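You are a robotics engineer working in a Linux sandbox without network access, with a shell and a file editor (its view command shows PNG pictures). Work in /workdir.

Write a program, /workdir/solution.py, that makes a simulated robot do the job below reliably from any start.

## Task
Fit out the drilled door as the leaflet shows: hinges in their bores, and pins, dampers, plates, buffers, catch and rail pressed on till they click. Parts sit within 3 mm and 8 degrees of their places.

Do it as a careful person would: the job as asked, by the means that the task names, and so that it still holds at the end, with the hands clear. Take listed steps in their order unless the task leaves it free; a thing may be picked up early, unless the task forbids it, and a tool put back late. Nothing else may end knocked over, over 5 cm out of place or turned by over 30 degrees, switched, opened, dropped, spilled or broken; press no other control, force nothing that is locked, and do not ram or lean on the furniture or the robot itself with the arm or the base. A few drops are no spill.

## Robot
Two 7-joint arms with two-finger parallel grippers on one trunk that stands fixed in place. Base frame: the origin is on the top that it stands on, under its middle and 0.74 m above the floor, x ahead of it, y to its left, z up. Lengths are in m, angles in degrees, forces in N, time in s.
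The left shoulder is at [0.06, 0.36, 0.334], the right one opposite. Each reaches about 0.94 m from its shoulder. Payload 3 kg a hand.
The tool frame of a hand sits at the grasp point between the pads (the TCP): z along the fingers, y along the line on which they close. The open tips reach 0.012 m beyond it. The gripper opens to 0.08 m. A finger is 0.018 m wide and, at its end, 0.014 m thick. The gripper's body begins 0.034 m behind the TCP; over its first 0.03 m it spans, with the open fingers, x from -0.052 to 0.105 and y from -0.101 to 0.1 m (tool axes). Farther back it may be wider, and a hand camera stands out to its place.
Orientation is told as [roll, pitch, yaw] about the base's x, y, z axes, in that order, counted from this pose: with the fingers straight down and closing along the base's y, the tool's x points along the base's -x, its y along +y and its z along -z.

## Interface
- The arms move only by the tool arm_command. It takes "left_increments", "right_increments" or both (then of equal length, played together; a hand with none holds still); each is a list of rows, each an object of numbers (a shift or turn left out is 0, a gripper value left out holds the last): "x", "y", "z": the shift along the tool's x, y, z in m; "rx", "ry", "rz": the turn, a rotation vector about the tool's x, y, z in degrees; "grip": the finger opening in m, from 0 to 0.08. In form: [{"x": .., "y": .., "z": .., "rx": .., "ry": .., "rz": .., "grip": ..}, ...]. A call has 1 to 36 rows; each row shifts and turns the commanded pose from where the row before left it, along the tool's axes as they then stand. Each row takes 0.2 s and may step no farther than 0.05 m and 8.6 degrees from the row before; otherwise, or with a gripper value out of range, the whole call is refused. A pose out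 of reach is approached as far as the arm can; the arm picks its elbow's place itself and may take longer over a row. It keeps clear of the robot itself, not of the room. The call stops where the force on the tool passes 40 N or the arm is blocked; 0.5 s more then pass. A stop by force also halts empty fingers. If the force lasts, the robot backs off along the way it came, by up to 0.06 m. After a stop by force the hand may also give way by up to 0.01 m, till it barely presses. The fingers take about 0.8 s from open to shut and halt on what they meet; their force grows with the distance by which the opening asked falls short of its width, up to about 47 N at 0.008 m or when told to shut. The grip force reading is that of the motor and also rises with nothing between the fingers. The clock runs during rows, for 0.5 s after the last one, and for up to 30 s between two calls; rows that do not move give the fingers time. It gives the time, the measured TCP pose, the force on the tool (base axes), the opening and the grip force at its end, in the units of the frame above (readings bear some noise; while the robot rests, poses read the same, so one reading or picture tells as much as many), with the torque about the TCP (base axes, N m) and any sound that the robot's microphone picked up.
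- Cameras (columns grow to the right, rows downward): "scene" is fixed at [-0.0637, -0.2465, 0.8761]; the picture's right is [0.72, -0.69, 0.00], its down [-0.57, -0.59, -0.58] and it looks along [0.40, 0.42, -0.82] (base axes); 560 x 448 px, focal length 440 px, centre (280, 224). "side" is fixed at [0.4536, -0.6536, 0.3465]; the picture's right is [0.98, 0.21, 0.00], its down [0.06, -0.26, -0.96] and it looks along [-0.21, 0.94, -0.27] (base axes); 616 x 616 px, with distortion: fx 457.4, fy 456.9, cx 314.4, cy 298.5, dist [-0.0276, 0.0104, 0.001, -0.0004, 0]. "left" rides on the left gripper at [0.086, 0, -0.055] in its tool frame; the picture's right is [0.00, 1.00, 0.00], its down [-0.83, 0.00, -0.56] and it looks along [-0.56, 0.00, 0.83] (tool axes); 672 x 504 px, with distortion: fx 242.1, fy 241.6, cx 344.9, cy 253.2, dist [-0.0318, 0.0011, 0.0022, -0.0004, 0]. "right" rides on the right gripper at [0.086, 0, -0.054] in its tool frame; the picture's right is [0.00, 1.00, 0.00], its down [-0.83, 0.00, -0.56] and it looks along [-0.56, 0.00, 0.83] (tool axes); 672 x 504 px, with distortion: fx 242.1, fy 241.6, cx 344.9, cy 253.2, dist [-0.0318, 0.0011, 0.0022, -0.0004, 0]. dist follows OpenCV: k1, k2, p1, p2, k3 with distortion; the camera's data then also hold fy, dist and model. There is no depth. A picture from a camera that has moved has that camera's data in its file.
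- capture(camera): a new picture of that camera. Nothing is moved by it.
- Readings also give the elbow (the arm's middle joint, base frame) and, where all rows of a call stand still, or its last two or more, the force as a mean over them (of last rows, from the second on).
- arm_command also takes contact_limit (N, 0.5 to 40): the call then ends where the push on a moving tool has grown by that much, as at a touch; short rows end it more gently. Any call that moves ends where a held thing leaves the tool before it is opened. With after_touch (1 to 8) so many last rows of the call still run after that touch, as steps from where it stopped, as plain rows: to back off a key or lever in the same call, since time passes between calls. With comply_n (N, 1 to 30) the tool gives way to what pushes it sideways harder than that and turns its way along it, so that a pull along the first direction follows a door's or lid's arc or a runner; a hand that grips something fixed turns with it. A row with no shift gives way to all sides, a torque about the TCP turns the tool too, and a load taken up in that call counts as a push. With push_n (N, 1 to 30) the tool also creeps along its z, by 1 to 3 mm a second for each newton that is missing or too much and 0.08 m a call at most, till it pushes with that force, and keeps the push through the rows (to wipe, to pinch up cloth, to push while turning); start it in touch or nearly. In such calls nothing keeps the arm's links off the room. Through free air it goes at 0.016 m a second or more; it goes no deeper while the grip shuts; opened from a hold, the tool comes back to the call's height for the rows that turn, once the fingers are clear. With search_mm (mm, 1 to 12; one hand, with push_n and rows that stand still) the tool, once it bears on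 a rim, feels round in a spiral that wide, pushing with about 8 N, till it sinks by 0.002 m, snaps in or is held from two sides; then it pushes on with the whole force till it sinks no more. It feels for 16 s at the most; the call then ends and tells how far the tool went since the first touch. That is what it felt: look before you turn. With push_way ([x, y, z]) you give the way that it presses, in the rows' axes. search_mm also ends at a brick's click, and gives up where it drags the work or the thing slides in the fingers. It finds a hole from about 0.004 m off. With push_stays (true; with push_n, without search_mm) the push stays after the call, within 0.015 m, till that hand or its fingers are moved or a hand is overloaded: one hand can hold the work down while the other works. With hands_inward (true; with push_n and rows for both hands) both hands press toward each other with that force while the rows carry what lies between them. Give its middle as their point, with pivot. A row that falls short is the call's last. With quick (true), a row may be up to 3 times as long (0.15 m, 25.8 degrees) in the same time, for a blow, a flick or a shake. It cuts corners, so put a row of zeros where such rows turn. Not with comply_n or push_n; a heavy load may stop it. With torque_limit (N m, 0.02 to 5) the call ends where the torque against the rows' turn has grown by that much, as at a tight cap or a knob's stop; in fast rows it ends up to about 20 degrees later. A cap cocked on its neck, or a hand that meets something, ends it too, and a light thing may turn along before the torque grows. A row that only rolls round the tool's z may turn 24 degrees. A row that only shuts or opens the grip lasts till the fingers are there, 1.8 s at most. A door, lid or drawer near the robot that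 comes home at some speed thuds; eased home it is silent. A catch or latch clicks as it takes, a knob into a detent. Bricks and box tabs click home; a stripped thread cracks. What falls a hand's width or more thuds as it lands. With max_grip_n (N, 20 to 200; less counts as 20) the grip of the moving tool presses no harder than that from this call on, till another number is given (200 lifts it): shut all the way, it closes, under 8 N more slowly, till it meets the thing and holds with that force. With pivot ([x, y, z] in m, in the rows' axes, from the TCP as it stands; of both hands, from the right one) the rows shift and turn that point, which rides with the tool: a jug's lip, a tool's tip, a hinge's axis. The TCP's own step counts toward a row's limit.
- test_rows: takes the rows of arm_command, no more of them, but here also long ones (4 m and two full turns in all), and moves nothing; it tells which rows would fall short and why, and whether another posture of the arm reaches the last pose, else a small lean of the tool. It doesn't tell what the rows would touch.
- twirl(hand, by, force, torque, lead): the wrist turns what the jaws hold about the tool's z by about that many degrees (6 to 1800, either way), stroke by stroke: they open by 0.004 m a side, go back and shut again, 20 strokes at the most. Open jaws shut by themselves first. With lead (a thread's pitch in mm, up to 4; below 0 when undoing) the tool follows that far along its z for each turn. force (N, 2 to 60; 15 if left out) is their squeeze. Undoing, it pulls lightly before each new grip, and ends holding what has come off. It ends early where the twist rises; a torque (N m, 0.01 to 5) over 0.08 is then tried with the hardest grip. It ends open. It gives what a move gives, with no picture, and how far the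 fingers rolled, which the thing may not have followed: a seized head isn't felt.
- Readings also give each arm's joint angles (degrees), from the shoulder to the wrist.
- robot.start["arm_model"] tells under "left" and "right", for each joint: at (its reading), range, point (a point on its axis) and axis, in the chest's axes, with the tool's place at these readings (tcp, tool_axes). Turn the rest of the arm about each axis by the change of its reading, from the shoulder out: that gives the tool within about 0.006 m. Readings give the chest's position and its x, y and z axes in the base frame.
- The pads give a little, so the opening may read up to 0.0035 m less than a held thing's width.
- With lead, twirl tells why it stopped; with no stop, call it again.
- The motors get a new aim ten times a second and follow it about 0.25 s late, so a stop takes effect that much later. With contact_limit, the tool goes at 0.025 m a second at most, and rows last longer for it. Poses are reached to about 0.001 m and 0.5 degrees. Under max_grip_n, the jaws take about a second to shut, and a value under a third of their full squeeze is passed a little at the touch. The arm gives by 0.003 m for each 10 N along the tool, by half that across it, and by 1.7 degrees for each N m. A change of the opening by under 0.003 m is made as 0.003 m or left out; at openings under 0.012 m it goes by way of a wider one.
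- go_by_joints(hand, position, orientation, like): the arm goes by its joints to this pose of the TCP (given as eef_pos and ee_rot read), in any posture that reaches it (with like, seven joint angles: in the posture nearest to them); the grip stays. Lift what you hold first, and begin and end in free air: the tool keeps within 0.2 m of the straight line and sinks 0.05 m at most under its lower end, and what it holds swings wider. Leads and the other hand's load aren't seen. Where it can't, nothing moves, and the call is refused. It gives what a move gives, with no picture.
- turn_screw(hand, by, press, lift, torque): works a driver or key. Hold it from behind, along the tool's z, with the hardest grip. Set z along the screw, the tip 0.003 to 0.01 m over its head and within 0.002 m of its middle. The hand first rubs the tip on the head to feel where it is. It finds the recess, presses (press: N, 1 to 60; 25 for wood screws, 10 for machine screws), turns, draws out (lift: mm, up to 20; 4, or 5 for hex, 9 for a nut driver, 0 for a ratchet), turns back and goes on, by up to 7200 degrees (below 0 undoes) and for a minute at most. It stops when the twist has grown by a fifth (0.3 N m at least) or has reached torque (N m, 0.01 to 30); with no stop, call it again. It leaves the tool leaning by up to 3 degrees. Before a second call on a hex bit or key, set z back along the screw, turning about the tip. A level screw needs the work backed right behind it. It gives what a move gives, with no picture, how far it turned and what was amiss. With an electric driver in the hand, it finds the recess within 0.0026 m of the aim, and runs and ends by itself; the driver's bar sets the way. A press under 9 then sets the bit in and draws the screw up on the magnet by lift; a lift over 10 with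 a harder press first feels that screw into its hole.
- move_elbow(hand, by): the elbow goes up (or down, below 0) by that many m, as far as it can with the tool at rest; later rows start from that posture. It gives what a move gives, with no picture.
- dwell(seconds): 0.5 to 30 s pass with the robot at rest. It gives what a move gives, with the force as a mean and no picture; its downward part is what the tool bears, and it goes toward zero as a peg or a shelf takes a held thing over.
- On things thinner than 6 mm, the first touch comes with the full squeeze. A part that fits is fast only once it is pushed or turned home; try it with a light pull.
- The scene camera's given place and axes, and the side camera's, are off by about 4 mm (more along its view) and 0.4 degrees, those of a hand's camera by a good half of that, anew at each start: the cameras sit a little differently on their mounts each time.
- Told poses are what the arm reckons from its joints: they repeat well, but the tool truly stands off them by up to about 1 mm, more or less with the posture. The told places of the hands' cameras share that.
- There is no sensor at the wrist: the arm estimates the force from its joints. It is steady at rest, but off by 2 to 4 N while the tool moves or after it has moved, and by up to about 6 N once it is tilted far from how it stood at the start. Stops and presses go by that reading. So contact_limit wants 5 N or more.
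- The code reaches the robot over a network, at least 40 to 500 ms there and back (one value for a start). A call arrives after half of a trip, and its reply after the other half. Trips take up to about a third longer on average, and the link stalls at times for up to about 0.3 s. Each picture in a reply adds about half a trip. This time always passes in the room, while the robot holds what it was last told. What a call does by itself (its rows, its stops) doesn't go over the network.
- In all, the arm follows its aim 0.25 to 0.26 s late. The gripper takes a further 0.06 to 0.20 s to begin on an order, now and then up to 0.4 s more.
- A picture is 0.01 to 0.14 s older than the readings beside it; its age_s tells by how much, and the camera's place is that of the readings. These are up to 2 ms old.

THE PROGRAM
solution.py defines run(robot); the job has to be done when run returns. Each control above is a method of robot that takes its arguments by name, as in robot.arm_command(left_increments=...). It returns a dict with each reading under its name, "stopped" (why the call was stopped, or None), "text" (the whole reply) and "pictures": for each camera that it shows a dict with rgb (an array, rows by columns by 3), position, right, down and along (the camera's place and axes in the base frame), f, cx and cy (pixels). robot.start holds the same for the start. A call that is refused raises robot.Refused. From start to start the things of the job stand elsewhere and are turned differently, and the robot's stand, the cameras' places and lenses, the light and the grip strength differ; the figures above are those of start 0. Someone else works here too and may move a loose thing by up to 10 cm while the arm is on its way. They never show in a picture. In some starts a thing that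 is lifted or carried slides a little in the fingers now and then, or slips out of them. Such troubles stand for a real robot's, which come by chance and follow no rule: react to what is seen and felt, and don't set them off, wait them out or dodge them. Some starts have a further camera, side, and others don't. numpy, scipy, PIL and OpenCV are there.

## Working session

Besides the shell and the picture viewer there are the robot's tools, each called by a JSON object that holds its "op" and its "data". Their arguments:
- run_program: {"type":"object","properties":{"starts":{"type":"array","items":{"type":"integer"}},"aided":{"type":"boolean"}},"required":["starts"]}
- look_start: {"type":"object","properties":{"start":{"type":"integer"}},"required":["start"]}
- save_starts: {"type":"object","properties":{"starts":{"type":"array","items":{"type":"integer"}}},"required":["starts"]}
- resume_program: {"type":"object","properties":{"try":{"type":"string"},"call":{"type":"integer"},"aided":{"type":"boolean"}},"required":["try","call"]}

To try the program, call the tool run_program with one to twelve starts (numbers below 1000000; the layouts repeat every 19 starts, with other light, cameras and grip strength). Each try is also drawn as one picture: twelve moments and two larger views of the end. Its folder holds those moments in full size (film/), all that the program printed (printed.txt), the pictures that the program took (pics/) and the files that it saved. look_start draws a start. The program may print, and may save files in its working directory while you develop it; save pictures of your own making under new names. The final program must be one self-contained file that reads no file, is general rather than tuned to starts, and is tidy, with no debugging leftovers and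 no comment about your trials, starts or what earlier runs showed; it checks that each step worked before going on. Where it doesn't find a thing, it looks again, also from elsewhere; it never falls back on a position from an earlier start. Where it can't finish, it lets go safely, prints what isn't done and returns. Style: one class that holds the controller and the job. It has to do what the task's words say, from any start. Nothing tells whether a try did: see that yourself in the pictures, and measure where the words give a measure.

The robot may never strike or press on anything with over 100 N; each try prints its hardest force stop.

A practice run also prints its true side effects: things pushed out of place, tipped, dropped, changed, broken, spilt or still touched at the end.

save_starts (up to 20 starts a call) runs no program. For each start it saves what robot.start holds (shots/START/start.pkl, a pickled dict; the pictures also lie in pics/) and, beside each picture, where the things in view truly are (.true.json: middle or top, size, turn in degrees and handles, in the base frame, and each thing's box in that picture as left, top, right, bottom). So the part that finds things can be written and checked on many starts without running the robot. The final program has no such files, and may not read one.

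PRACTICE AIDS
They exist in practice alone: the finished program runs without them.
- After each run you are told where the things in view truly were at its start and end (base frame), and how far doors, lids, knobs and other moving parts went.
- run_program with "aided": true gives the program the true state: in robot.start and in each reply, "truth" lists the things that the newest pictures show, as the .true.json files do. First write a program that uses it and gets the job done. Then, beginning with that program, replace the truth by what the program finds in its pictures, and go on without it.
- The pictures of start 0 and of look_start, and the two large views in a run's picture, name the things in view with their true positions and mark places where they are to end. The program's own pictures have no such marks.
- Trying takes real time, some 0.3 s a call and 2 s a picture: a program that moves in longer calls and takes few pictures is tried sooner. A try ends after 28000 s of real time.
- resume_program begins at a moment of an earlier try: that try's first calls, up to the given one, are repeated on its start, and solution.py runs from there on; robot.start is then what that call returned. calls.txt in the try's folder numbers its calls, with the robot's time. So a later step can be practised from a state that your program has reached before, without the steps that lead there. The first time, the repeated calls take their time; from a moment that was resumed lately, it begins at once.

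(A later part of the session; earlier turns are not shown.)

```bash
cd /workdir; python3 -c "
import json,pickle
for s in range(19):
    d=pickle.load(open(f'shots/{s}/start.pkl','rb'))
    t=json.load(open(f'shots/{s}/pics/000_scene.true.json'))
    print('---',s,list(d['pictures']),d['left_eef_pos'],d['left_ee_rot'],d['right_eef_pos'],d['right_ee_rot'],d['chest position'], d['arm_model']['left']['point'][0], d['pictures']['scene']['position'], d['pictures']['left']['f'], d['pictures']['left']['rgb'].shape)
    for o in t['things']: print('  ',o['name'],o['centre'],o['size'],o['yaw'],o['tilt'],o['foot_top_z'], [k for k in o if k not in ('name','centre','size','yaw','tilt','foot_top_z','box')])
"
```

```text
--- 0 ['scene', 'right', 'left', 'side'] [0.4102, 0.521, 0.2941] [0.0, 0.0, 0.0] [0.6427, 0.0339, 0.2629] [0.0, 0.0, 0.0] [0.0003, 0.0001, 0.3339] [0.06, 0.36, 0.0] [-0.0637 -0.2465  0.8761] 242.1 (504, 672, 3)
   cup hinge [0.205, 0.635, 0.016] [0.066, 0.034, 0.07] 27.0 92 [-0.002, 0.035] []
   cup hinge [0.325, 0.445, 0.044] [0.066, 0.034, 0.07] -90.0 0 [0.009, 0.079] []
   hinge damper [0.451, 0.583, 0.018] [0.022, 0.031, 0.022] -39.0 23 [0.0, 0.035] []
   cross plate [0.236, 0.44, 0.021] [0.052, 0.021, 0.024] -90.0 0 [0.009, 0.033] []
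   hinge damper [0.433, 0.322, 0.02] [0.022, 0.031, 0.022] 163.0 0 [0.009, 0.031] []
   cross plate [0.13, 0.549, 0.01] [0.052, 0.021, 0.024] 106.0 90 [0.0, 0.021] []
   locking pin [0.231, -0.09, 0.015] [0.012, 0.012, 0.022] 60.0 90 [0.008, 0.022] []
   locking pin [0.34, -0.014, 0.015] [0.012, 0.012, 0.022] 76.0 90 [0.008, 0.022] []
   locking pin [0.287, -0.045, 0.024] [0.012, 0.012, 0.022] -90.0 0 [0.013, 0.035] []
   locking pin [0.295, -0.093, 0.015] [0.012, 0.012, 0.022] 136.0 90 [0.008, 0.022] []
   door buffer [0.307, -0.149, 0.016] [0.014, 0.014, 0.02] 79.0 90 [0.008, 0.025] []
   door buffer [0.492, -0.085, 0.007] [0.014, 0.014, 0.02] -121.0 90 [0.0, 0.014] []
   catch button [0.271, -0.171, 0.02] [0.018, 0.018, 0.022] -100.0 0 [0.009, 0.031] []
   glove rail [0.31, -0.12, 0.04] [0.164, 0.012, 0.051] 0.0 0 [0.014, 0.065] []
   door leaflet [0.565, 0.195, 0.133] [0.42, 0.193, 0.265] -90.0 0 [0.0, 0.265] []
   green kit board [0.31, 0.195, 0.013] [0.76, 0.31, 0.025] -90.0 0 [0.0, 0.025] []
--- 1 ['scene', 'right', 'left', 'side'] [0.4083, 0.4573, 0.3593] [0.0, 0.0, -0.1] [0.5203, 0.002, 0.2785] [0.0, 0.0, 0.0] [-0.0001, -0.0001, 0.3339] [0.06, 0.36, 0.0] [-0.1978 -0.2885  0.8312] 242.1 (504, 672, 3)
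   cup hinge [0.406, 0.508, 0.044] [0.066, 0.034, 0.07] 116.0 0 [0.009, 0.079] []
   cup hinge [0.325, 0.445, 0.044] [0.066, 0.034, 0.07] -90.0 0 [0.009, 0.079] []
   hinge damper [0.309, 0.544, 0.02] [0.022, 0.031, 0.022] 105.0 0 [0.009, 0.031] []
   cross plate [0.236, 0.44, 0.021] [0.052, 0.021, 0.024] -90.0 0 [0.009, 0.033] []
   hinge damper [0.378, 0.643, 0.011] [0.022, 0.031, 0.022] 23.0 0 [0.0, 0.022] []
   cross plate [0.115, 0.614, 0.012] [0.052, 0.021, 0.024] 144.0 0 [0.0, 0.024] []
   locking pin [0.195, -0.045, 0.024] [0.012, 0.012, 0.022] -90.0 0 [0.013, 0.035] []
   locking pin [0.204, -0.079, 0.015] [0.012, 0.012, 0.022] 32.0 90 [0.008, 0.022] []
   locking pin [0.262, -0.087, 0.015] [0.012, 0.012, 0.022] 22.0 90 [0.008, 0.022] []
   locking pin [0.321, -0.009, 0.015] [0.012, 0.012, 0.022] 60.0 90 [0.008, 0.022] []
   door buffer [0.438, 0.003, 0.016] [0.014, 0.014, 0.02] 154.0 90 [0.008, 0.025] []
   door buffer [0.256, -0.156, 0.016] [0.014, 0.014, 0.02] 67.0 90 [0.008, 0.025] []
   catch button [0.101, -0.179, 0.009] [0.018, 0.018, 0.022] 95.0 90 [-0.002, 0.02] []
   glove rail [0.31, -0.12, 0.04] [0.164, 0.012, 0.051] 0.0 0 [0.014, 0.065] []
   door leaflet [0.579, 0.187, 0.133] [0.42, 0.193, 0.265] -92.0 0 [0.0, 0.265] []
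   green kit board [0.31, 0.195, 0.013] [0.76, 0.31, 0.025] -90.0 0 [0.0, 0.025] []
--- 2 ['scene', 'right', 'left', 'side'] [0.6408, 0.1273, 0.3312] [0.0, 0.0, -0.1] [0.5798, -0.2849, 0.2911] [0.0, 0.0, 0.0] [0.0001, 0.0001, 0.334] [0.06, 0.36, 0.0] [-9.660e-02 -4.000e-04  8.918e-01] 242.1 (504, 672, 3)
   cup hinge [0.484, 0.429, 0.035] [0.066, 0.034, 0.07] 140.0 0 [0.0, 0.07] []
   cup hinge [0.358, 0.231, 0.044] [0.066, 0.034, 0.07] 98.0 0 [0.009, 0.079] []
   hinge damper [0.346, 0.449, 0.011] [0.022, 0.031, 0.022] 136.0 0 [0.0, 0.022] []
   cross plate [0.242, 0.279, 0.021] [0.052, 0.021, 0.024] 21.0 0 [0.009, 0.033] []
   hinge damper [0.359, 0.365, 0.02] [0.022, 0.031, 0.022] -141.0 0 [0.009, 0.031] []
   cross plate [0.46, 0.281, 0.021] [0.052, 0.021, 0.024] 61.0 0 [0.009, 0.033] []
   locking pin [0.315, -0.28, 0.015] [0.012, 0.012, 0.022] -91.0 90 [0.009, 0.021] []
   locking pin [0.331, -0.215, 0.015] [0.012, 0.012, 0.022] -92.0 90 [0.009, 0.021] []
   locking pin [0.206, -0.287, 0.015] [0.012, 0.012, 0.022] 167.0 90 [0.009, 0.021] []
   locking pin [0.275, -0.292, 0.015] [0.012, 0.012, 0.022] -118.0 90 [0.009, 0.021] []
   door buffer [0.438, -0.047, 0.016] [0.014, 0.014, 0.02] -105.0 90 [0.009, 0.023] []
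   door buffer [0.421, -0.286, 0.016] [0.014, 0.014, 0.02] 166.0 90 [0.009, 0.023] []
   catch button [0.332, -0.397, 0.011] [0.018, 0.018, 0.022] 89.0 0 [0.0, 0.022] []
   glove rail [0.31, -0.32, 0.04] [0.164, 0.012, 0.051] 0.0 0 [0.014, 0.065] []
   door leaflet [0.571, -0.014, 0.133] [0.42, 0.193, 0.265] -90.0 0 [0.0, 0.265] []
--- 3 ['scene', 'right', 'left', 'side'] [0.6807, 0.0433, 0.3041] [0.0, 0.0, 0.0] [0.4324, -0.5141, 0.329] [0.0, 0.0, 0.0] [0.0, 0.0003, 0.334] [0.06, 0.36, 0.0] [ 0.9169 -0.6599  0.6841] 242.1 (504, 672, 3)
   cup hinge [0.305, 0.364, 0.035] [0.066, 0.034, 0.07] 69.0 0 [0.0, 0.07] []
   cup hinge [0.325, 0.145, 0.044] [0.066, 0.034, 0.07] -90.0 0 [0.009, 0.079] []
   hinge damper [0.503, 0.346, 0.011] [0.022, 0.031, 0.022] -67.0 0 [0.0, 0.022] []
   cross plate [0.236, 0.14, 0.021] [0.052, 0.021, 0.024] -90.0 0 [0.009, 0.033] []
   hinge damper [0.411, 0.218, 0.02] [0.022, 0.031, 0.022] 32.0 0 [0.009, 0.031] []
   cross plate [0.221, 0.245, 0.021] [0.052, 0.021, 0.024] -166.0 0 [0.009, 0.033] []
   locking pin [0.352, -0.313, 0.015] [0.012, 0.012, 0.022] -83.0 90 [0.009, 0.021] []
   locking pin [0.321, -0.378, 0.015] [0.012, 0.012, 0.022] -115.0 90 [0.009, 0.021] []
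   locking pin [0.207, -0.381, 0.015] [0.012, 0.012, 0.022] 157.0 90 [0.009, 0.021] []
   locking pin [0.333, -0.345, 0.024] [0.012, 0.012, 0.022] -90.0 0 [0.013, 0.035] []
   door buffer [0.487, -0.368, 0.007] [0.014, 0.014, 0.02] -150.0 90 [0.0, 0.014] []
   door buffer [0.289, -0.518, 0.01] [0.014, 0.014, 0.02] 19.0 180 [0.0, 0.02] []
   catch button [0.367, -0.494, 0.011] [0.018, 0.018, 0.022] 9.0 0 [0.0, 0.022] []
   glove rail [0.31, -0.42, 0.04] [0.164, 0.012, 0.051] 0.0 0 [0.014, 0.065] []
   door leaflet [0.581, -0.099, 0.133] [0.42, 0.193, 0.265] -91.0 0 [0.0, 0.265] []
--- 4 ['scene', 'right', 'left', 'side'] [0.6112, 0.1876, 0.3129] [0.0, -0.1, 0.0] [0.4893, -0.2624, 0.2567] [0.0, 0.0, 0.0] [-0.0001, -0.0001, 0.3341] [0.06, 0.36, 0.0] [ 0.029  -0.6329  0.7449] 242.1 (504, 672, 3)
   cup hinge [0.43, 0.299, 0.044] [0.066, 0.034, 0.07] -81.0 0 [0.009, 0.079] []
   cup hinge [0.325, 0.295, 0.044] [0.066, 0.034, 0.07] -90.0 0 [0.009, 0.079] []
   hinge damper [0.44, 0.404, 0.02] [0.022, 0.031, 0.022] -15.0 0 [0.009, 0.031] []
   cross plate [0.25, 0.319, 0.021] [0.052, 0.021, 0.024] -18.0 0 [0.009, 0.033] []
   hinge damper [0.362, 0.48, 0.011] [0.022, 0.031, 0.022] -127.0 0 [0.0, 0.022] []
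   cross plate [0.319, 0.426, 0.021] [0.052, 0.021, 0.024] 159.0 0 [0.009, 0.033] []
   locking pin [0.136, -0.248, 0.006] [0.012, 0.012, 0.022] 93.0 90 [-0.001, 0.013] []
   locking pin [0.241, -0.195, 0.024] [0.012, 0.012, 0.022] -90.0 0 [0.013, 0.035] []
   locking pin [0.258, -0.229, 0.015] [0.012, 0.012, 0.022] -118.0 90 [0.009, 0.021] []
   locking pin [0.32, -0.242, 0.015] [0.012, 0.012, 0.022] 14.0 90 [0.009, 0.021] []
   door buffer [0.383, -0.299, 0.016] [0.014, 0.014, 0.02] -136.0 90 [0.009, 0.023] []
   door buffer [0.273, -0.319, 0.016] [0.014, 0.014, 0.02] -29.0 90 [0.009, 0.023] []
   catch button [0.218, -0.314, 0.02] [0.018, 0.018, 0.022] 174.0 0 [0.009, 0.031] []
   glove rail [0.31, -0.27, 0.04] [0.164, 0.012, 0.051] 0.0 0 [0.014, 0.065] []
   door leaflet [0.583, 0.071, 0.133] [0.42, 0.193, 0.265] -91.0 0 [0.0, 0.265] []
   green kit board [0.31, 0.045, 0.013] [0.76, 0.31, 0.025] -90.0 0 [0.0, 0.025] []
--- 5 ['scene', 'right', 'left', 'side'] [0.4475, 0.5009, 0.3098] [0.0, 0.1, 0.0] [0.607, 0.0342, 0.3189] [0.0, -0.1, 0.1] [0.0, -0.0001, 0.334] [0.06, 0.36, 0.0] [ 1.0663 -0.1618  1.0861] 242.1 (504, 672, 3)
   cup hinge [0.211, 0.521, 0.044] [0.066, 0.034, 0.07] -74.0 0 [0.009, 0.079] []
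   cup hinge [0.327, 0.482, 0.044] [0.066, 0.034, 0.07] 89.0 0 [0.009, 0.079] []
   hinge damper [0.574, 0.454, 0.011] [0.022, 0.031, 0.022] -99.0 0 [0.0, 0.022] []
   cross plate [0.236, 0.44, 0.021] [0.052, 0.021, 0.024] -90.0 0 [0.009, 0.033] []
   hinge damper [0.274, 0.641, 0.011] [0.022, 0.031, 0.022] 169.0 0 [0.0, 0.022] []
   cross plate [0.447, 0.569, 0.021] [0.052, 0.021, 0.024] -76.0 0 [0.009, 0.033] []
   locking pin [0.342, -0.074, 0.015] [0.012, 0.012, 0.022] 124.0 90 [0.009, 0.021] []
   locking pin [0.326, -0.02, 0.015] [0.012, 0.012, 0.022] 26.0 90 [0.009, 0.021] []
   locking pin [0.184, -0.072, 0.015] [0.012, 0.012, 0.022] 98.0 90 [0.009, 0.021] []
   locking pin [0.141, -0.101, 0.006] [0.012, 0.012, 0.022] -141.0 90 [-0.003, 0.015] []
   door buffer [0.385, -0.173, 0.016] [0.014, 0.014, 0.02] 165.0 90 [0.009, 0.023] []
   door buffer [0.437, -0.148, 0.016] [0.014, 0.014, 0.02] 84.0 90 [0.009, 0.023] []
   catch button [0.326, -0.2, 0.011] [0.018, 0.018, 0.022] 151.0 0 [0.0, 0.022] []
   glove rail [0.31, -0.12, 0.04] [0.164, 0.012, 0.051] 0.0 0 [0.014, 0.065] []
   door leaflet [0.576, 0.205, 0.133] [0.42, 0.193, 0.265] -92.0 0 [0.0, 0.265] []
--- 6 ['scene', 'right', 'left', 'side'] [0.5165, 0.3757, 0.2758] [0.0, 0.0, 0.0] [0.5702, -0.1817, 0.328] [0.1, -0.1, -0.1] [-0.0001, -0.0, 0.334] [0.06, 0.36, 0.0] [ 0.4885 -0.5853  0.7048] 242.1 (504, 672, 3)
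   cup hinge [0.405, 0.538, 0.016] [0.066, 0.034, 0.07] -14.0 92 [-0.002, 0.035] []
   cup hinge [0.325, 0.345, 0.044] [0.066, 0.034, 0.07] -90.0 0 [0.009, 0.079] []
   hinge damper [0.513, 0.381, 0.011] [0.022, 0.031, 0.022] 145.0 0 [0.0, 0.022] []
   cross plate [0.236, 0.34, 0.021] [0.052, 0.021, 0.024] -90.0 0 [0.009, 0.033] []
   hinge damper [0.27, 0.403, 0.02] [0.022, 0.031, 0.022] 114.0 0 [0.009, 0.031] []
   cross plate [0.226, 0.488, 0.017] [0.052, 0.021, 0.024] -75.0 19 [-0.003, 0.038] []
   locking pin [0.328, -0.173, 0.015] [0.012, 0.012, 0.022] 74.0 90 [0.009, 0.021] []
   locking pin [0.176, -0.188, 0.015] [0.012, 0.012, 0.022] -169.0 90 [0.009, 0.021] []
   locking pin [0.287, -0.145, 0.024] [0.012, 0.012, 0.022] -90.0 0 [0.013, 0.035] []
   locking pin [0.238, -0.186, 0.015] [0.012, 0.012, 0.022] 52.0 90 [0.009, 0.021] []
   door buffer [0.525, -0.14, 0.007] [0.014, 0.014, 0.02] 159.0 90 [0.0, 0.014] []
   door buffer [0.431, 0.03, 0.016] [0.014, 0.014, 0.02] 43.0 90 [0.009, 0.023] []
   catch button [0.188, -0.253, 0.02] [0.018, 0.018, 0.022] 134.0 0 [0.009, 0.031] []
   glove rail [0.31, -0.22, 0.04] [0.164, 0.012, 0.051] 0.0 0 [0.014, 0.065] []
   door leaflet [0.587, 0.126, 0.133] [0.42, 0.193, 0.265] -90.0 0 [0.0, 0.265] []
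   drilled door [0.29, 0.095, 0.018] [0.36, 0.22, 0.018] -90.0 0 [0.009, 0.027] []
--- 7 ['scene', 'right', 'left', 'side'] [0.6429, 0.2018, 0.2649] [-0.1, 0.1, 0.1] [0.5863, -0.2531, 0.3362] [0.0, 0.1, -0.1] [0.0, -0.0, 0.3341] [0.06, 0.36, 0.0] [ 0.2465 -0.6443  0.7445] 242.1 (504, 672, 3)
   cup hinge [0.404, 0.327, 0.044] [0.066, 0.034, 0.07] 18.0 0 [0.009, 0.079] []
   cup hinge [0.325, 0.295, 0.044] [0.066, 0.034, 0.07] -90.0 0 [0.009, 0.079] []
   hinge damper [0.243, 0.498, 0.011] [0.022, 0.031, 0.022] -132.0 0 [0.0, 0.022] []
   cross plate [0.236, 0.29, 0.021] [0.052, 0.021, 0.024] -90.0 0 [0.009, 0.033] []
   hinge damper [0.462, 0.422, 0.02] [0.022, 0.031, 0.022] -67.0 0 [0.009, 0.031] []
   cross plate [0.278, 0.361, 0.021] [0.052, 0.021, 0.024] -23.0 0 [0.009, 0.033] []
   locking pin [0.195, -0.195, 0.024] [0.012, 0.012, 0.022] -90.0 0 [0.013, 0.035] []
   locking pin [0.223, -0.236, 0.015] [0.012, 0.012, 0.022] 18.0 90 [0.009, 0.021] []
   locking pin [0.258, -0.243, 0.015] [0.012, 0.012, 0.022] 80.0 90 [0.009, 0.021] []
   locking pin [0.352, -0.169, 0.015] [0.012, 0.012, 0.022] -7.0 90 [0.009, 0.021] []
   door buffer [0.35, -0.313, 0.016] [0.014, 0.014, 0.02] 38.0 90 [0.009, 0.023] []
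   door buffer [0.487, -0.211, 0.007] [0.014, 0.014, 0.02] -129.0 90 [0.0, 0.014] []
   catch button [0.398, -0.312, 0.02] [0.018, 0.018, 0.022] -179.0 0 [0.009, 0.031] []
   glove rail [0.31, -0.27, 0.04] [0.164, 0.012, 0.051] 0.0 0 [0.014, 0.065] []
   door leaflet [0.576, 0.057, 0.133] [0.42, 0.193, 0.265] -89.0 0 [0.0, 0.265] []
--- 8 ['scene', 'right', 'left', 'side'] [0.5284, 0.348, 0.3075] [0.0, 0.1, 0.0] [0.6373, -0.1518, 0.3263] [0.0, 0.0, 0.0] [-0.0001, -0.0, 0.3339] [0.06, 0.36, 0.0] [ 0.4871 -0.8671  0.9742] 242.1 (504, 672, 3)
   cup hinge [0.383, 0.437, 0.044] [0.066, 0.034, 0.07] 33.0 0 [0.009, 0.079] []
   cup hinge [0.325, 0.345, 0.044] [0.066, 0.034, 0.07] -90.0 0 [0.009, 0.079] []
   hinge damper [0.434, 0.265, 0.02] [0.022, 0.031, 0.022] -25.0 0 [0.009, 0.031] []
   cross plate [0.236, 0.34, 0.021] [0.052, 0.021, 0.024] -90.0 0 [0.009, 0.033] []
   hinge damper [0.258, 0.534, 0.011] [0.022, 0.031, 0.022] 84.0 0 [0.0, 0.022] []
   cross plate [0.21, 0.454, 0.021] [0.052, 0.021, 0.024] -123.0 0 [0.009, 0.033] []
   locking pin [0.164, -0.19, 0.015] [0.012, 0.012, 0.022] 173.0 90 [0.009, 0.021] []
   locking pin [0.234, -0.181, 0.015] [0.012, 0.012, 0.022] 34.0 90 [0.009, 0.021] []
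   locking pin [0.325, -0.117, 0.015] [0.012, 0.012, 0.022] -174.0 90 [0.009, 0.021] []
   door buffer [0.432, -0.007, 0.016] [0.014, 0.014, 0.02] -20.0 90 [0.009, 0.023] []
   door buffer [0.275, -0.277, 0.016] [0.014, 0.014, 0.02] -159.0 90 [0.009, 0.023] []
   catch button [0.351, -0.307, 0.011] [0.018, 0.018, 0.022] 56.0 0 [0.0, 0.022] []
   glove rail [0.31, -0.22, 0.04] [0.164, 0.012, 0.051] 0.0 0 [0.014, 0.065] []
   door leaflet [0.587, 0.091, 0.133] [0.42, 0.193, 0.265] -90.0 0 [0.0, 0.265] []
--- 9 ['scene', 'right', 'left', 'side'] [0.4687, 0.4813, 0.3107] [0.0, 0.0, 0.0] [0.5337, 0.0924, 0.3097] [0.0, 0.0, 0.0] [0.0, -0.0001, 0.334] [0.06, 0.36, 0.0] [ 0.5418 -0.5082  0.7343] 242.1 (504, 672, 3)
   cup hinge [0.198, 0.598, 0.038] [0.066, 0.034, 0.07] 166.0 19 [-0.003, 0.079] []
   cup hinge [0.34, 0.444, 0.044] [0.066, 0.034, 0.07] -86.0 0 [0.009, 0.079] []
   hinge damper [0.454, 0.473, 0.02] [0.022, 0.031, 0.022] 126.0 0 [0.009, 0.031] []
   cross plate [0.236, 0.44, 0.021] [0.052, 0.021, 0.024] -90.0 0 [0.009, 0.033] []
   hinge damper [0.434, 0.527, 0.02] [0.022, 0.031, 0.022] -47.0 0 [0.009, 0.031] []
   cross plate [0.353, 0.669, 0.012] [0.052, 0.021, 0.024] 48.0 0 [0.0, 0.024] []
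   locking pin [0.235, -0.088, 0.015] [0.012, 0.012, 0.022] 143.0 90 [0.008, 0.022] []
   locking pin [0.241, -0.045, 0.024] [0.012, 0.012, 0.022] -90.0 0 [0.013, 0.035] []
   locking pin [0.338, -0.004, 0.015] [0.012, 0.012, 0.022] 50.0 90 [0.008, 0.022] []
   locking pin [0.345, -0.079, 0.015] [0.012, 0.012, 0.022] 99.0 90 [0.008, 0.022] []
   door buffer [0.29, -0.234, 0.007] [0.014, 0.014, 0.02] 167.0 90 [-0.001, 0.016] []
   door buffer [0.142, -0.133, 0.007] [0.014, 0.014, 0.02] 113.0 90 [0.0, 0.014] []
   catch button [0.42, -0.165, 0.02] [0.018, 0.018, 0.022] 161.0 0 [0.009, 0.031] []
   glove rail [0.31, -0.12, 0.04] [0.164, 0.012, 0.051] 0.0 0 [0.014, 0.065] []
   door leaflet [0.565, 0.195, 0.133] [0.42, 0.193, 0.265] -90.0 0 [0.0, 0.265] []
   green kit board [0.31, 0.195, 0.013] [0.76, 0.31, 0.025] -90.0 0 [0.0, 0.025] []
--- 10 ['scene', 'right', 'left', 'side'] [0.4418, 0.3443, 0.3468] [0.0, 0.0, 0.0] [0.6796, -0.0263, 0.27] [0.0, 0.0, 0.0] [-0.0001, 0.0, 0.3341] [0.06, 0.36, 0.0] [ 0.7785 -0.1646  0.9457] 242.1 (504, 672, 3)
   cup hinge [0.375, 0.514, 0.035] [0.066, 0.034, 0.07] 60.0 0 [0.0, 0.07] []
   cup hinge [0.325, 0.345, 0.044] [0.066, 0.034, 0.07] -90.0 0 [0.009, 0.079] []
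   hinge damper [0.2, 0.422, 0.02] [0.022, 0.031, 0.022] 31.0 0 [0.009, 0.031] []
   cross plate [0.236, 0.34, 0.021] [0.052, 0.021, 0.024] -90.0 0 [0.009, 0.033] []
   hinge damper [0.101, 0.506, 0.011] [0.022, 0.031, 0.022] 104.0 0 [0.0, 0.022] []
   cross plate [0.4, 0.365, 0.021] [0.052, 0.021, 0.024] -127.0 0 [0.009, 0.033] []
   locking pin [0.177, -0.173, 0.015] [0.012, 0.012, 0.022] -9.0 90 [0.009, 0.021] []
   locking pin [0.351, -0.118, 0.015] [0.012, 0.012, 0.022] -67.0 90 [0.009, 0.021] []
   locking pin [0.208, -0.174, 0.015] [0.012, 0.012, 0.022] -51.0 90 [0.009, 0.021] []
   locking pin [0.324, -0.168, 0.015] [0.012, 0.012, 0.022] -9.0 90 [0.009, 0.021] []
   door buffer [0.453, -0.17, 0.016] [0.014, 0.014, 0.02] -166.0 90 [0.009, 0.023] []
   door buffer [0.504, -0.207, 0.007] [0.014, 0.014, 0.02] 158.0 90 [0.0, 0.014] []
   catch button [0.439, -0.093, 0.02] [0.018, 0.018, 0.022] 108.0 0 [0.009, 0.031] []
   glove rail [0.31, -0.22, 0.04] [0.164, 0.012, 0.051] 0.0 0 [0.014, 0.065] []
   door leaflet [0.572, 0.11, 0.133] [0.42, 0.193, 0.265] -92.0 0 [0.0, 0.265] []
   drilled door [0.29, 0.095, 0.018] [0.36, 0.22, 0.018] -90.0 0 [0.009, 0.027] []
--- 11 ['scene', 'right', 'left', 'side'] [0.4247, 0.5075, 0.3591] [0.0, 0.0, 0.0] [0.5459, 0.0249, 0.3195] [0.0, 0.0, 0.0] [-0.0, 0.0001, 0.334] [0.06, 0.36, 0.0] [-0.1028  0.0234  0.8904] 242.1 (504, 672, 3)
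   cup hinge [0.39, 0.564, 0.044] [0.066, 0.034, 0.07] -12.0 0 [0.009, 0.079] []
   cup hinge [0.325, 0.445, 0.044] [0.066, 0.034, 0.07] -90.0 0 [0.009, 0.079] []
   hinge damper [0.325, 0.598, 0.011] [0.022, 0.031, 0.022] 173.0 90 [0.0, 0.022] []
   cross plate [0.222, 0.482, 0.021] [0.052, 0.021, 0.024] 107.0 0 [0.009, 0.033] []
   hinge damper [0.127, 0.534, 0.011] [0.022, 0.031, 0.022] -100.0 90 [0.0, 0.022] []
   cross plate [0.229, 0.573, 0.021] [0.052, 0.021, 0.024] 50.0 0 [0.009, 0.033] []
   locking pin [0.195, -0.045, 0.024] [0.012, 0.012, 0.022] -90.0 0 [0.013, 0.035] []
   locking pin [0.164, -0.088, 0.015] [0.012, 0.012, 0.022] 64.0 90 [0.009, 0.021] []
   locking pin [0.287, -0.045, 0.024] [0.012, 0.012, 0.022] -90.0 0 [0.013, 0.035] []
   locking pin [0.271, -0.088, 0.015] [0.012, 0.012, 0.022] 65.0 90 [0.009, 0.021] []
   door buffer [0.271, -0.165, 0.016] [0.014, 0.014, 0.02] 172.0 90 [0.009, 0.023] []
   door buffer [0.449, -0.075, 0.016] [0.014, 0.014, 0.02] 85.0 90 [0.009, 0.023] []
   catch button [0.156, -0.178, 0.02] [0.018, 0.018, 0.022] -30.0 0 [0.009, 0.031] []
   glove rail [0.31, -0.12, 0.04] [0.164, 0.012, 0.051] 0.0 0 [0.014, 0.065] []
   door leaflet [0.565, 0.195, 0.133] [0.42, 0.193, 0.265] -90.0 0 [0.0, 0.265] []
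   green kit board [0.31, 0.195, 0.013] [0.76, 0.31, 0.025] -90.0 0 [0.0, 0.025] []
--- 12 ['scene', 'right', 'left', 'side'] [0.5552, 0.3247, 0.2915] [0.1, 0.0, -0.1] [0.5482, -0.0559, 0.2529] [0.0, 0.0, 0.1] [0.0, 0.0, 0.3341] [0.06, 0.36, 0.0] [ 0.9758 -0.1945  1.2183] 242.1 (504, 672, 3)
   cup hinge [0.322, 0.498, 0.038] [0.066, 0.034, 0.07] 146.0 19 [-0.006, 0.082] []
   cup hinge [0.322, 0.373, 0.044] [0.066, 0.034, 0.07] -5.0 0 [0.009, 0.079] []
   hinge damper [0.495, 0.428, 0.011] [0.022, 0.031, 0.022] 93.0 90 [0.0, 0.022] []
   cross plate [0.236, 0.34, 0.021] [0.052, 0.021, 0.024] -90.0 0 [0.009, 0.033] []
   hinge damper [0.487, 0.513, 0.011] [0.022, 0.031, 0.022] -8.0 0 [0.0, 0.022] []
   cross plate [0.409, 0.365, 0.021] [0.052, 0.021, 0.024] 23.0 0 [0.009, 0.033] []
   locking pin [0.235, -0.19, 0.015] [0.012, 0.012, 0.022] 120.0 90 [0.008, 0.022] []
   locking pin [0.159, -0.173, 0.015] [0.012, 0.012, 0.022] 21.0 90 [0.008, 0.022] []
   locking pin [0.309, -0.179, 0.015] [0.012, 0.012, 0.022] 25.0 90 [0.008, 0.022] []
   locking pin [0.201, -0.175, 0.015] [0.012, 0.012, 0.022] 36.0 90 [0.008, 0.022] []
   door buffer [0.158, -0.269, 0.016] [0.014, 0.014, 0.02] 58.0 90 [0.008, 0.025] []
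   door buffer [0.481, -0.221, 0.01] [0.014, 0.014, 0.02] 34.0 180 [0.0, 0.02] []
   catch button [0.478, -0.176, 0.011] [0.018, 0.018, 0.022] -46.0 0 [0.0, 0.022] []
   glove rail [0.31, -0.22, 0.04] [0.164, 0.012, 0.051] 0.0 0 [0.014, 0.065] []
   door leaflet [0.576, 0.093, 0.133] [0.42, 0.193, 0.265] -89.0 0 [0.0, 0.265] []
   green kit board [0.31, 0.095, 0.013] [0.76, 0.31, 0.025] -90.0 0 [0.0, 0.025] []
--- 13 ['scene', 'right', 'left', 'side'] [0.4078, 0.5383, 0.3581] [-0.1, 0.1, 0.0] [0.5759, 0.0245, 0.3449] [-0.2, 0.0, -0.1] [-0.0001, -0.0001, 0.334] [0.06, 0.36, 0.0] [0.2863 0.091  1.122 ] 242.1 (504, 672, 3)
   cup hinge [0.188, 0.564, 0.044] [0.066, 0.034, 0.07] -162.0 0 [0.009, 0.079] []
   cup hinge [0.325, 0.445, 0.044] [0.066, 0.034, 0.07] -90.0 0 [0.009, 0.079] []
   hinge damper [0.366, 0.508, 0.02] [0.022, 0.031, 0.022] -76.0 0 [0.009, 0.031] []
   cross plate [0.236, 0.44, 0.021] [0.052, 0.021, 0.024] -90.0 0 [0.009, 0.033] []
   hinge damper [0.473, 0.504, 0.017] [0.022, 0.031, 0.022] -104.0 24 [0.0, 0.035] []
   cross plate [0.485, 0.618, 0.012] [0.052, 0.021, 0.024] 167.0 0 [0.0, 0.024] []
   locking pin [0.348, -0.018, 0.015] [0.012, 0.012, 0.022] -82.0 90 [0.009, 0.021] []
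   locking pin [0.063, 0.068, 0.006] [0.012, 0.012, 0.022] -69.0 90 [0.0, 0.012] []
   locking pin [0.287, -0.045, 0.024] [0.012, 0.012, 0.022] -90.0 0 [0.013, 0.035] []
   locking pin [0.349, -0.078, 0.015] [0.012, 0.012, 0.022] 154.0 90 [0.009, 0.021] []
   door buffer [0.441, 0.114, 0.016] [0.014, 0.014, 0.02] 131.0 90 [0.009, 0.023] []
   door buffer [0.405, -0.084, 0.016] [0.014, 0.014, 0.02] 82.0 90 [0.009, 0.023] []
   catch button [0.148, -0.143, 0.011] [0.018, 0.018, 0.022] 52.0 0 [0.0, 0.022] []
   glove rail [0.31, -0.12, 0.04] [0.164, 0.012, 0.051] 0.0 0 [0.014, 0.065] []
   door leaflet [0.565, 0.195, 0.133] [0.42, 0.193, 0.265] -90.0 0 [0.0, 0.265] []
--- 14 ['scene', 'right', 'left', 'side'] [0.5683, 0.3577, 0.2584] [0.0, 0.0, 0.0] [0.5543, -0.0771, 0.2672] [0.0, 0.0, 0.1] [0.0001, 0.0001, 0.334] [0.06, 0.36, 0.0] [ 0.7462 -0.5054  1.1772] 242.1 (504, 672, 3)
   cup hinge [0.298, 0.512, 0.016] [0.066, 0.034, 0.07] 60.0 92 [-0.002, 0.035] []
   cup hinge [0.34, 0.35, 0.044] [0.066, 0.034, 0.07] -116.0 0 [0.009, 0.079] []
   hinge damper [0.287, 0.423, 0.02] [0.022, 0.031, 0.022] 66.0 0 [0.009, 0.031] []
   cross plate [0.236, 0.34, 0.021] [0.052, 0.021, 0.024] -90.0 0 [0.009, 0.033] []
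   hinge damper [0.274, 0.487, 0.016] [0.022, 0.031, 0.022] -157.0 20 [0.0, 0.033] []
   cross plate [0.461, 0.378, 0.021] [0.052, 0.021, 0.024] -87.0 0 [0.009, 0.033] []
   locking pin [0.273, -0.174, 0.015] [0.012, 0.012, 0.022] -9.0 90 [0.008, 0.022] []
   locking pin [0.302, -0.174, 0.015] [0.012, 0.012, 0.022] 150.0 90 [0.008, 0.022] []
   locking pin [0.24, -0.184, 0.015] [0.012, 0.012, 0.022] 126.0 90 [0.008, 0.022] []
   locking pin [0.33, -0.17, 0.015] [0.012, 0.012, 0.022] 93.0 90 [0.008, 0.022] []
   door buffer [0.443, -0.118, 0.016] [0.014, 0.014, 0.02] -154.0 90 [0.008, 0.025] []
   door buffer [0.343, -0.262, 0.016] [0.014, 0.014, 0.02] -171.0 90 [0.008, 0.025] []
   catch button [0.2, -0.281, 0.02] [0.018, 0.018, 0.022] 34.0 0 [0.009, 0.031] []
   glove rail [0.31, -0.22, 0.04] [0.164, 0.012, 0.051] 0.0 0 [0.014, 0.065] []
   door leaflet [0.573, 0.072, 0.133] [0.42, 0.193, 0.265] -88.0 0 [0.0, 0.265] []
   green kit board [0.31, 0.095, 0.013] [0.76, 0.31, 0.025] -90.0 0 [0.0, 0.025] []
--- 15 ['scene', 'right', 'left', 'side'] [0.543, 0.3767, 0.2727] [0.0, -0.1, 0.0] [0.5436, -0.1332, 0.2965] [0.0, 0.0, 0.0] [-0.0001, 0.0, 0.334] [0.06, 0.36, 0.0] [ 0.2654 -0.6753  0.6247] 242.1 (504, 672, 3)
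   cup hinge [0.385, 0.535, 0.035] [0.066, 0.034, 0.07] -35.0 0 [0.0, 0.07] []
   cup hinge [0.325, 0.345, 0.044] [0.066, 0.034, 0.07] -90.0 0 [0.009, 0.079] []
   hinge damper [0.149, 0.449, 0.018] [0.022, 0.031, 0.022] -48.0 31 [-0.001, 0.037] []
   cross plate [0.222, 0.383, 0.021] [0.052, 0.021, 0.024] 121.0 0 [0.009, 0.033] []
   hinge damper [0.505, 0.361, 0.011] [0.022, 0.031, 0.022] 107.0 0 [0.0, 0.022] []
   cross plate [0.245, 0.476, 0.021] [0.052, 0.021, 0.024] -137.0 0 [0.009, 0.033] []
   locking pin [0.224, -0.172, 0.015] [0.012, 0.012, 0.022] 127.0 90 [0.008, 0.022] []
   locking pin [0.292, -0.174, 0.015] [0.012, 0.012, 0.022] 170.0 90 [0.008, 0.022] []
   locking pin [0.287, -0.145, 0.024] [0.012, 0.012, 0.022] -90.0 0 [0.013, 0.035] []
   locking pin [0.343, -0.19, 0.015] [0.012, 0.012, 0.022] 101.0 90 [0.008, 0.022] []
   door buffer [0.508, -0.152, 0.007] [0.014, 0.014, 0.02] 42.0 90 [0.0, 0.014] []
   door buffer [0.425, -0.042, 0.016] [0.014, 0.014, 0.02] 124.0 90 [0.008, 0.025] []
   catch button [0.261, -0.278, 0.02] [0.018, 0.018, 0.022] -55.0 0 [0.009, 0.031] []
   glove rail [0.31, -0.22, 0.04] [0.164, 0.012, 0.051] 0.0 0 [0.014, 0.065] []
   door leaflet [0.583, 0.097, 0.133] [0.42, 0.193, 0.265] -90.0 0 [0.0, 0.265] []
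   green kit board [0.31, 0.095, 0.013] [0.76, 0.31, 0.025] -90.0 0 [0.0, 0.025] []
--- 16 ['scene', 'right', 'left', 'side'] [0.4877, 0.3795, 0.3372] [0.0, 0.1, 0.0] [0.683, -0.0678, 0.2841] [0.0, 0.0, 0.0] [-0.0001, -0.0003, 0.3341] [0.06, 0.36, 0.0] [0.0088 0.1214 1.1076] 242.1 (504, 672, 3)
   cup hinge [0.528, 0.485, 0.016] [0.066, 0.034, 0.07] -74.0 92 [-0.002, 0.035] []
   cup hinge [0.325, 0.345, 0.044] [0.066, 0.034, 0.07] -90.0 0 [0.009, 0.079] []
   hinge damper [0.402, 0.337, 0.02] [0.022, 0.031, 0.022] -108.0 0 [0.009, 0.031] []
   cross plate [0.236, 0.34, 0.021] [0.052, 0.021, 0.024] -90.0 0 [0.009, 0.033] []
   hinge damper [0.203, 0.464, 0.02] [0.022, 0.031, 0.022] -97.0 0 [0.009, 0.031] []
   cross plate [0.264, 0.449, 0.021] [0.052, 0.021, 0.024] 127.0 0 [0.009, 0.033] []
   locking pin [0.195, -0.145, 0.024] [0.012, 0.012, 0.022] -90.0 0 [0.013, 0.035] []
   locking pin [0.332, -0.118, 0.015] [0.012, 0.012, 0.022] 6.0 90 [0.009, 0.021] []
   locking pin [0.287, -0.145, 0.024] [0.012, 0.012, 0.022] -90.0 0 [0.013, 0.035] []
   locking pin [0.196, -0.184, 0.015] [0.012, 0.012, 0.022] 36.0 90 [0.009, 0.021] []
   door buffer [0.21, -0.311, 0.007] [0.014, 0.014, 0.02] -51.0 90 [0.0, 0.014] []
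   door buffer [0.338, -0.28, 0.016] [0.014, 0.014, 0.02] 127.0 90 [0.009, 0.023] []
   catch button [0.127, -0.249, 0.011] [0.018, 0.018, 0.022] 18.0 0 [0.0, 0.022] []
   glove rail [0.31, -0.22, 0.04] [0.164, 0.012, 0.051] 0.0 0 [0.014, 0.065] []
   door leaflet [0.577, 0.106, 0.133] [0.42, 0.193, 0.265] -92.0 0 [0.0, 0.265] []
--- 17 ['scene', 'right', 'left', 'side'] [0.5853, 0.2908, 0.356] [0.1, 0.0, 0.0] [0.5452, -0.1795, 0.2505] [-0.1, 0.0, 0.0] [0.0, 0.0001, 0.3338] [0.06, 0.36, 0.0] [ 0.2666 -0.0168  1.098 ] 242.1 (504, 672, 3)
   cup hinge [0.52, 0.372, 0.035] [0.066, 0.034, 0.07] -180.0 0 [0.0, 0.07] []
   cup hinge [0.347, 0.378, 0.044] [0.066, 0.034, 0.07] 91.0 0 [0.009, 0.079] []
   hinge damper [0.298, 0.519, 0.011] [0.022, 0.031, 0.022] -164.0 0 [0.0, 0.022] []
   cross plate [0.236, 0.34, 0.021] [0.052, 0.021, 0.024] -90.0 0 [0.009, 0.033] []
   hinge damper [0.219, 0.501, 0.011] [0.022, 0.031, 0.022] -151.0 90 [-0.002, 0.025] []
   cross plate [0.147, 0.486, 0.01] [0.052, 0.021, 0.024] 32.0 90 [0.0, 0.021] []
   locking pin [0.345, -0.109, 0.015] [0.012, 0.012, 0.022] 117.0 90 [0.009, 0.021] []
   locking pin [0.206, -0.178, 0.015] [0.012, 0.012, 0.022] 38.0 90 [0.009, 0.021] []
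   locking pin [0.242, -0.18, 0.015] [0.012, 0.012, 0.022] 105.0 90 [0.009, 0.021] []
   locking pin [0.131, -0.189, 0.006] [0.012, 0.012, 0.022] 32.0 90 [-0.003, 0.015] []
   door buffer [0.346, -0.314, 0.007] [0.014, 0.014, 0.02] 165.0 90 [0.0, 0.014] []
   door buffer [0.297, -0.318, 0.007] [0.014, 0.014, 0.02] 31.0 90 [0.0, 0.014] []
   catch button [0.231, -0.291, 0.011] [0.018, 0.018, 0.022] -132.0 0 [0.0, 0.022] []
   glove rail [0.31, -0.22, 0.04] [0.164, 0.012, 0.051] 0.0 0 [0.014, 0.065] []
   door leaflet [0.565, 0.095, 0.133] [0.42, 0.193, 0.265] -90.0 0 [0.0, 0.265] []
   green kit board [0.31, 0.095, 0.013] [0.76, 0.31, 0.025] -90.0 0 [0.0, 0.025] []
--- 18 ['scene', 'right', 'left', 'side'] [0.5763, 0.3747, 0.3015] [0.0, 0.0, 0.0] [0.6738, -0.1274, 0.2761] [0.1, 0.0, 0.0] [-0.0001, -0.0001, 0.334] [0.06, 0.36, 0.0] [ 0.7867 -0.2894  0.8654] 242.1 (504, 672, 3)
   cup hinge [0.511, 0.43, 0.035] [0.066, 0.034, 0.07] 27.0 0 [0.0, 0.07] []
   cup hinge [0.336, 0.374, 0.044] [0.066, 0.034, 0.07] 82.0 0 [0.009, 0.079] []
   hinge damper [0.311, 0.487, 0.016] [0.022, 0.031, 0.022] -170.0 24 [0.0, 0.033] []
   cross plate [0.236, 0.34, 0.021] [0.052, 0.021, 0.024] -90.0 0 [0.009, 0.033] []
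   hinge damper [0.349, 0.537, 0.011] [0.022, 0.031, 0.022] 80.0 0 [0.0, 0.022] []
   cross plate [0.209, 0.432, 0.021] [0.052, 0.021, 0.024] -52.0 0 [0.009, 0.033] []
   locking pin [0.187, -0.175, 0.015] [0.012, 0.012, 0.022] -164.0 90 [0.008, 0.022] []
   locking pin [0.226, -0.182, 0.015] [0.012, 0.012, 0.022] 164.0 90 [0.008, 0.022] []
   locking pin [0.259, -0.191, 0.015] [0.012, 0.012, 0.022] -140.0 90 [0.008, 0.022] []
   locking pin [0.336, -0.17, 0.015] [0.012, 0.012, 0.022] 118.0 90 [0.008, 0.022] []
   door buffer [0.281, -0.286, 0.016] [0.014, 0.014, 0.02] -31.0 90 [0.008, 0.025] []
   door buffer [0.329, -0.296, 0.007] [0.014, 0.014, 0.02] -86.0 90 [0.0, 0.014] []
   catch button [0.429, -0.239, 0.02] [0.018, 0.018, 0.022] -27.0 0 [0.009, 0.031] []
   glove rail [0.31, -0.22, 0.04] [0.164, 0.012, 0.051] 0.0 0 [0.014, 0.065] []
   door leaflet [0.577, 0.104, 0.133] [0.42, 0.193, 0.265] -89.0 0 [0.0, 0.265] []
```

```bash
cd /workdir; python3 -c "
import cv2,numpy as np
ims=[cv2.imread(f'shots/{s}/pics/000_scene.png') for s in range(19)]
print([i.shape for i in ims])
for k in range(2):
    sub=ims[k*9+1:k*9+10]
    sub=[cv2.resize(i,(560,448)) for i in sub]
    cv2.imwrite(f'pics/m{k}.png',np.vstack([np.hstack(sub[r*3:r*3+3]) for r in range(3)]))
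"
```

```text
[(448, 560, 3), (448, 560, 3), (448, 560, 3), (448, 560, 3), (448, 560, 3), (448, 560, 3), (448, 560, 3), (448, 560, 3), (448, 560, 3), (448, 560, 3), (448, 560, 3), (448, 560, 3), (448, 560, 3), (448, 560, 3), (448, 560, 3), (448, 560, 3), (448, 560, 3), (448, 560, 3), (448, 560, 3)]
```

View /workdir/pics/m0.png

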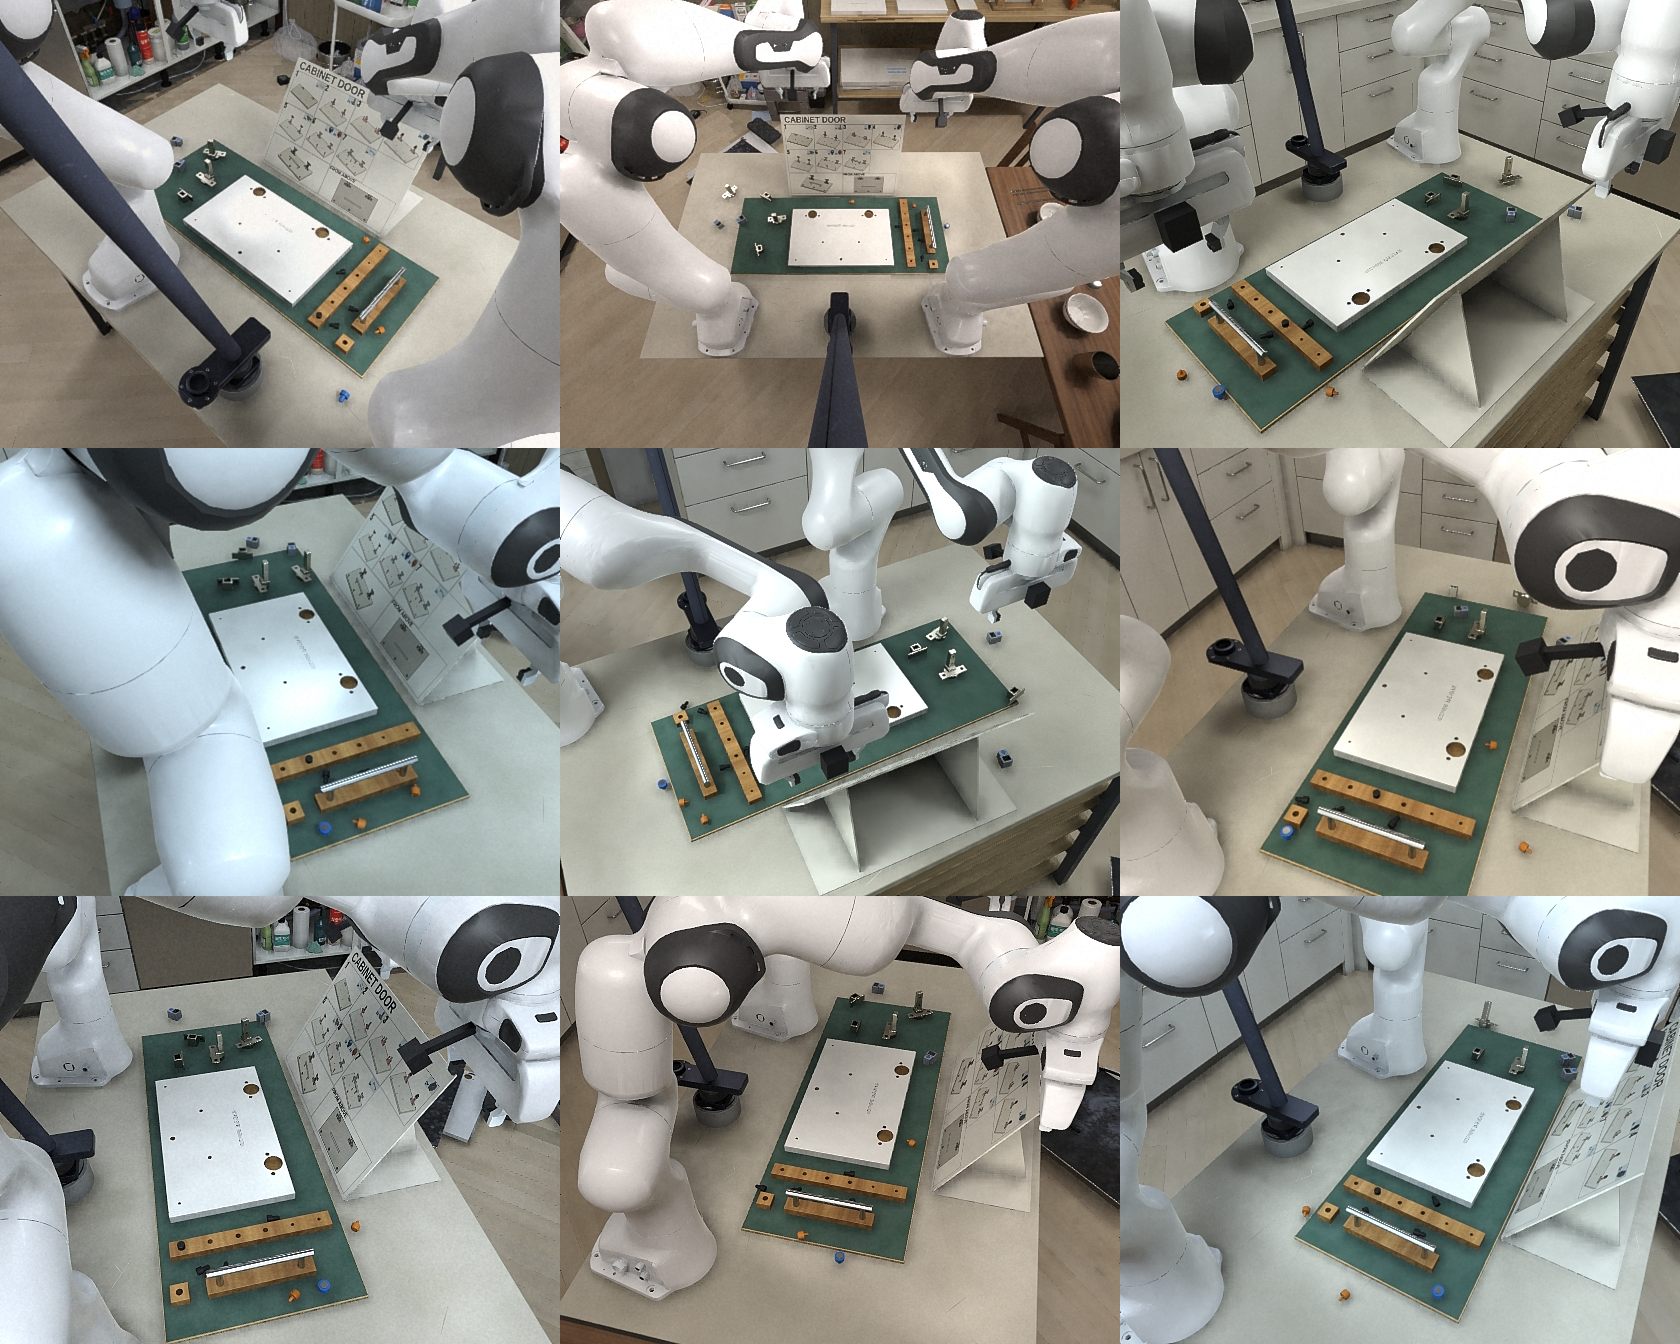

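```bash
mkdir -p /workdir/dev; cd /workdir; cat > dev/base.py <<'EOF'
import numpy as np, cv2, pickle, os, time
from scipy.spatial.transform import Rotation as Rot
R0 = np.diag([-1.0, 1.0, -1.0])
def rpy(r=0, p=0, y=0):
    return Rot.from_euler('xyz', [r, p, y], degrees=True).as_matrix() @ R0
class Base:
    def __init__(s, robot):
        s.robot = robot; s.last = robot.start; s.n = 0
        s.cmd = {h: s.pose(h) for h in ('left', 'right')}
    def pose(s, h):
        return np.array(s.last[h + '_eef_pos'], float), rpy(*s.last[h + '_ee_rot'])
    def rows(s, p0, Ra, p1, Rb, step=0.04, turn=8.0):
        rv = Rot.from_matrix(Ra.T @ Rb).as_rotvec()
        n = max(1, int(np.ceil(max(np.linalg.norm(p1 - p0) / step, np.degrees(np.linalg.norm(rv)) / turn))))
        out = []; R = Ra
        for i in range(n):
            d = R.T @ (p1 - p0) / n; w = np.degrees(rv) / n
            out.append(dict(x=d[0], y=d[1], z=d[2], rx=w[0], ry=w[1], rz=w[2]))
            R = R @ Rot.from_rotvec(rv / n).as_matrix()
        return [{k: float(v) for k, v in r.items()} for r in out]
    def move(s, h, p, R=None, grip=None, step=0.04, **kw):
        p0, Ra = s.pose(h)
        R = Ra if R is None else R
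        rows = s.rows(p0, Ra, np.array(p, float), R, step)
        if grip is not None: rows[0]['grip'] = grip
        for i in range(0, len(rows), 36):
            s.last = s.robot.arm_command(**{h + '_increments': rows[i:i + 36]}, **kw)
        q, Q = s.pose(h)
        print('move', h, np.round(p, 4), 'err', np.round((q - p) * 1000, 1), np.round(Rot.from_matrix(Q @ R.T).as_rotvec(degrees=True), 2), s.last['stopped'], s.last[h + '_contact_force'], s.last[h + '_joint angles'], 't', s.last['time'])
        return s.last
    def snap(s, cam, name):
        r = s.robot.capture(camera=cam)
        p = r['pictures'][cam]
        pickle.dump(dict(pic=p, truth=r.get('truth'), read={k: v for k, v in r.items() if k not in ('pictures', 'truth')}), open(name + '.pkl', 'wb'))
        return p
EOF
cat dev/base.py > solution.py; cat >> solution.py <<'EOF'
def run(robot):
    print(os.getcwd(), os.listdir('.'), os.path.exists('/workdir/dev'), [m for m in dir(robot) if m[0] != '_'])
    b = Base(robot)
    r = b.move('right', [0.45, 0.03, 0.30], rpy())
    print(r['text'], list(r), list(r['pictures']))
    b.move('left', [0.33, 0.55, 0.25], rpy())
    for i, (y, z, x) in enumerate([(0.09, 0.22, 0.53), (0.195, 0.22, 0.53), (0.30, 0.22, 0.53), (0.30, 0.14, 0.47), (0.195, 0.14, 0.47), (0.09, 0.14, 0.47)]):
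        b.move('right', [x, y, z], rpy(0, -15, 0))
        b.snap('right', 'leaf%d' % i)
    b.move('right', [0.38, 0.195, 0.20], rpy(0, 20, 0))
    b.snap('right', 'door')
    b.move('right', [0.35, -0.08, 0.14], rpy(0, 20, 0))
    b.snap('right', 'rack')
    b.move('left', [0.33, 0.445, 0.10], rpy(0, 0, 0))
    b.snap('left', 'hinge')
EOF
```

```text
(no output)
```

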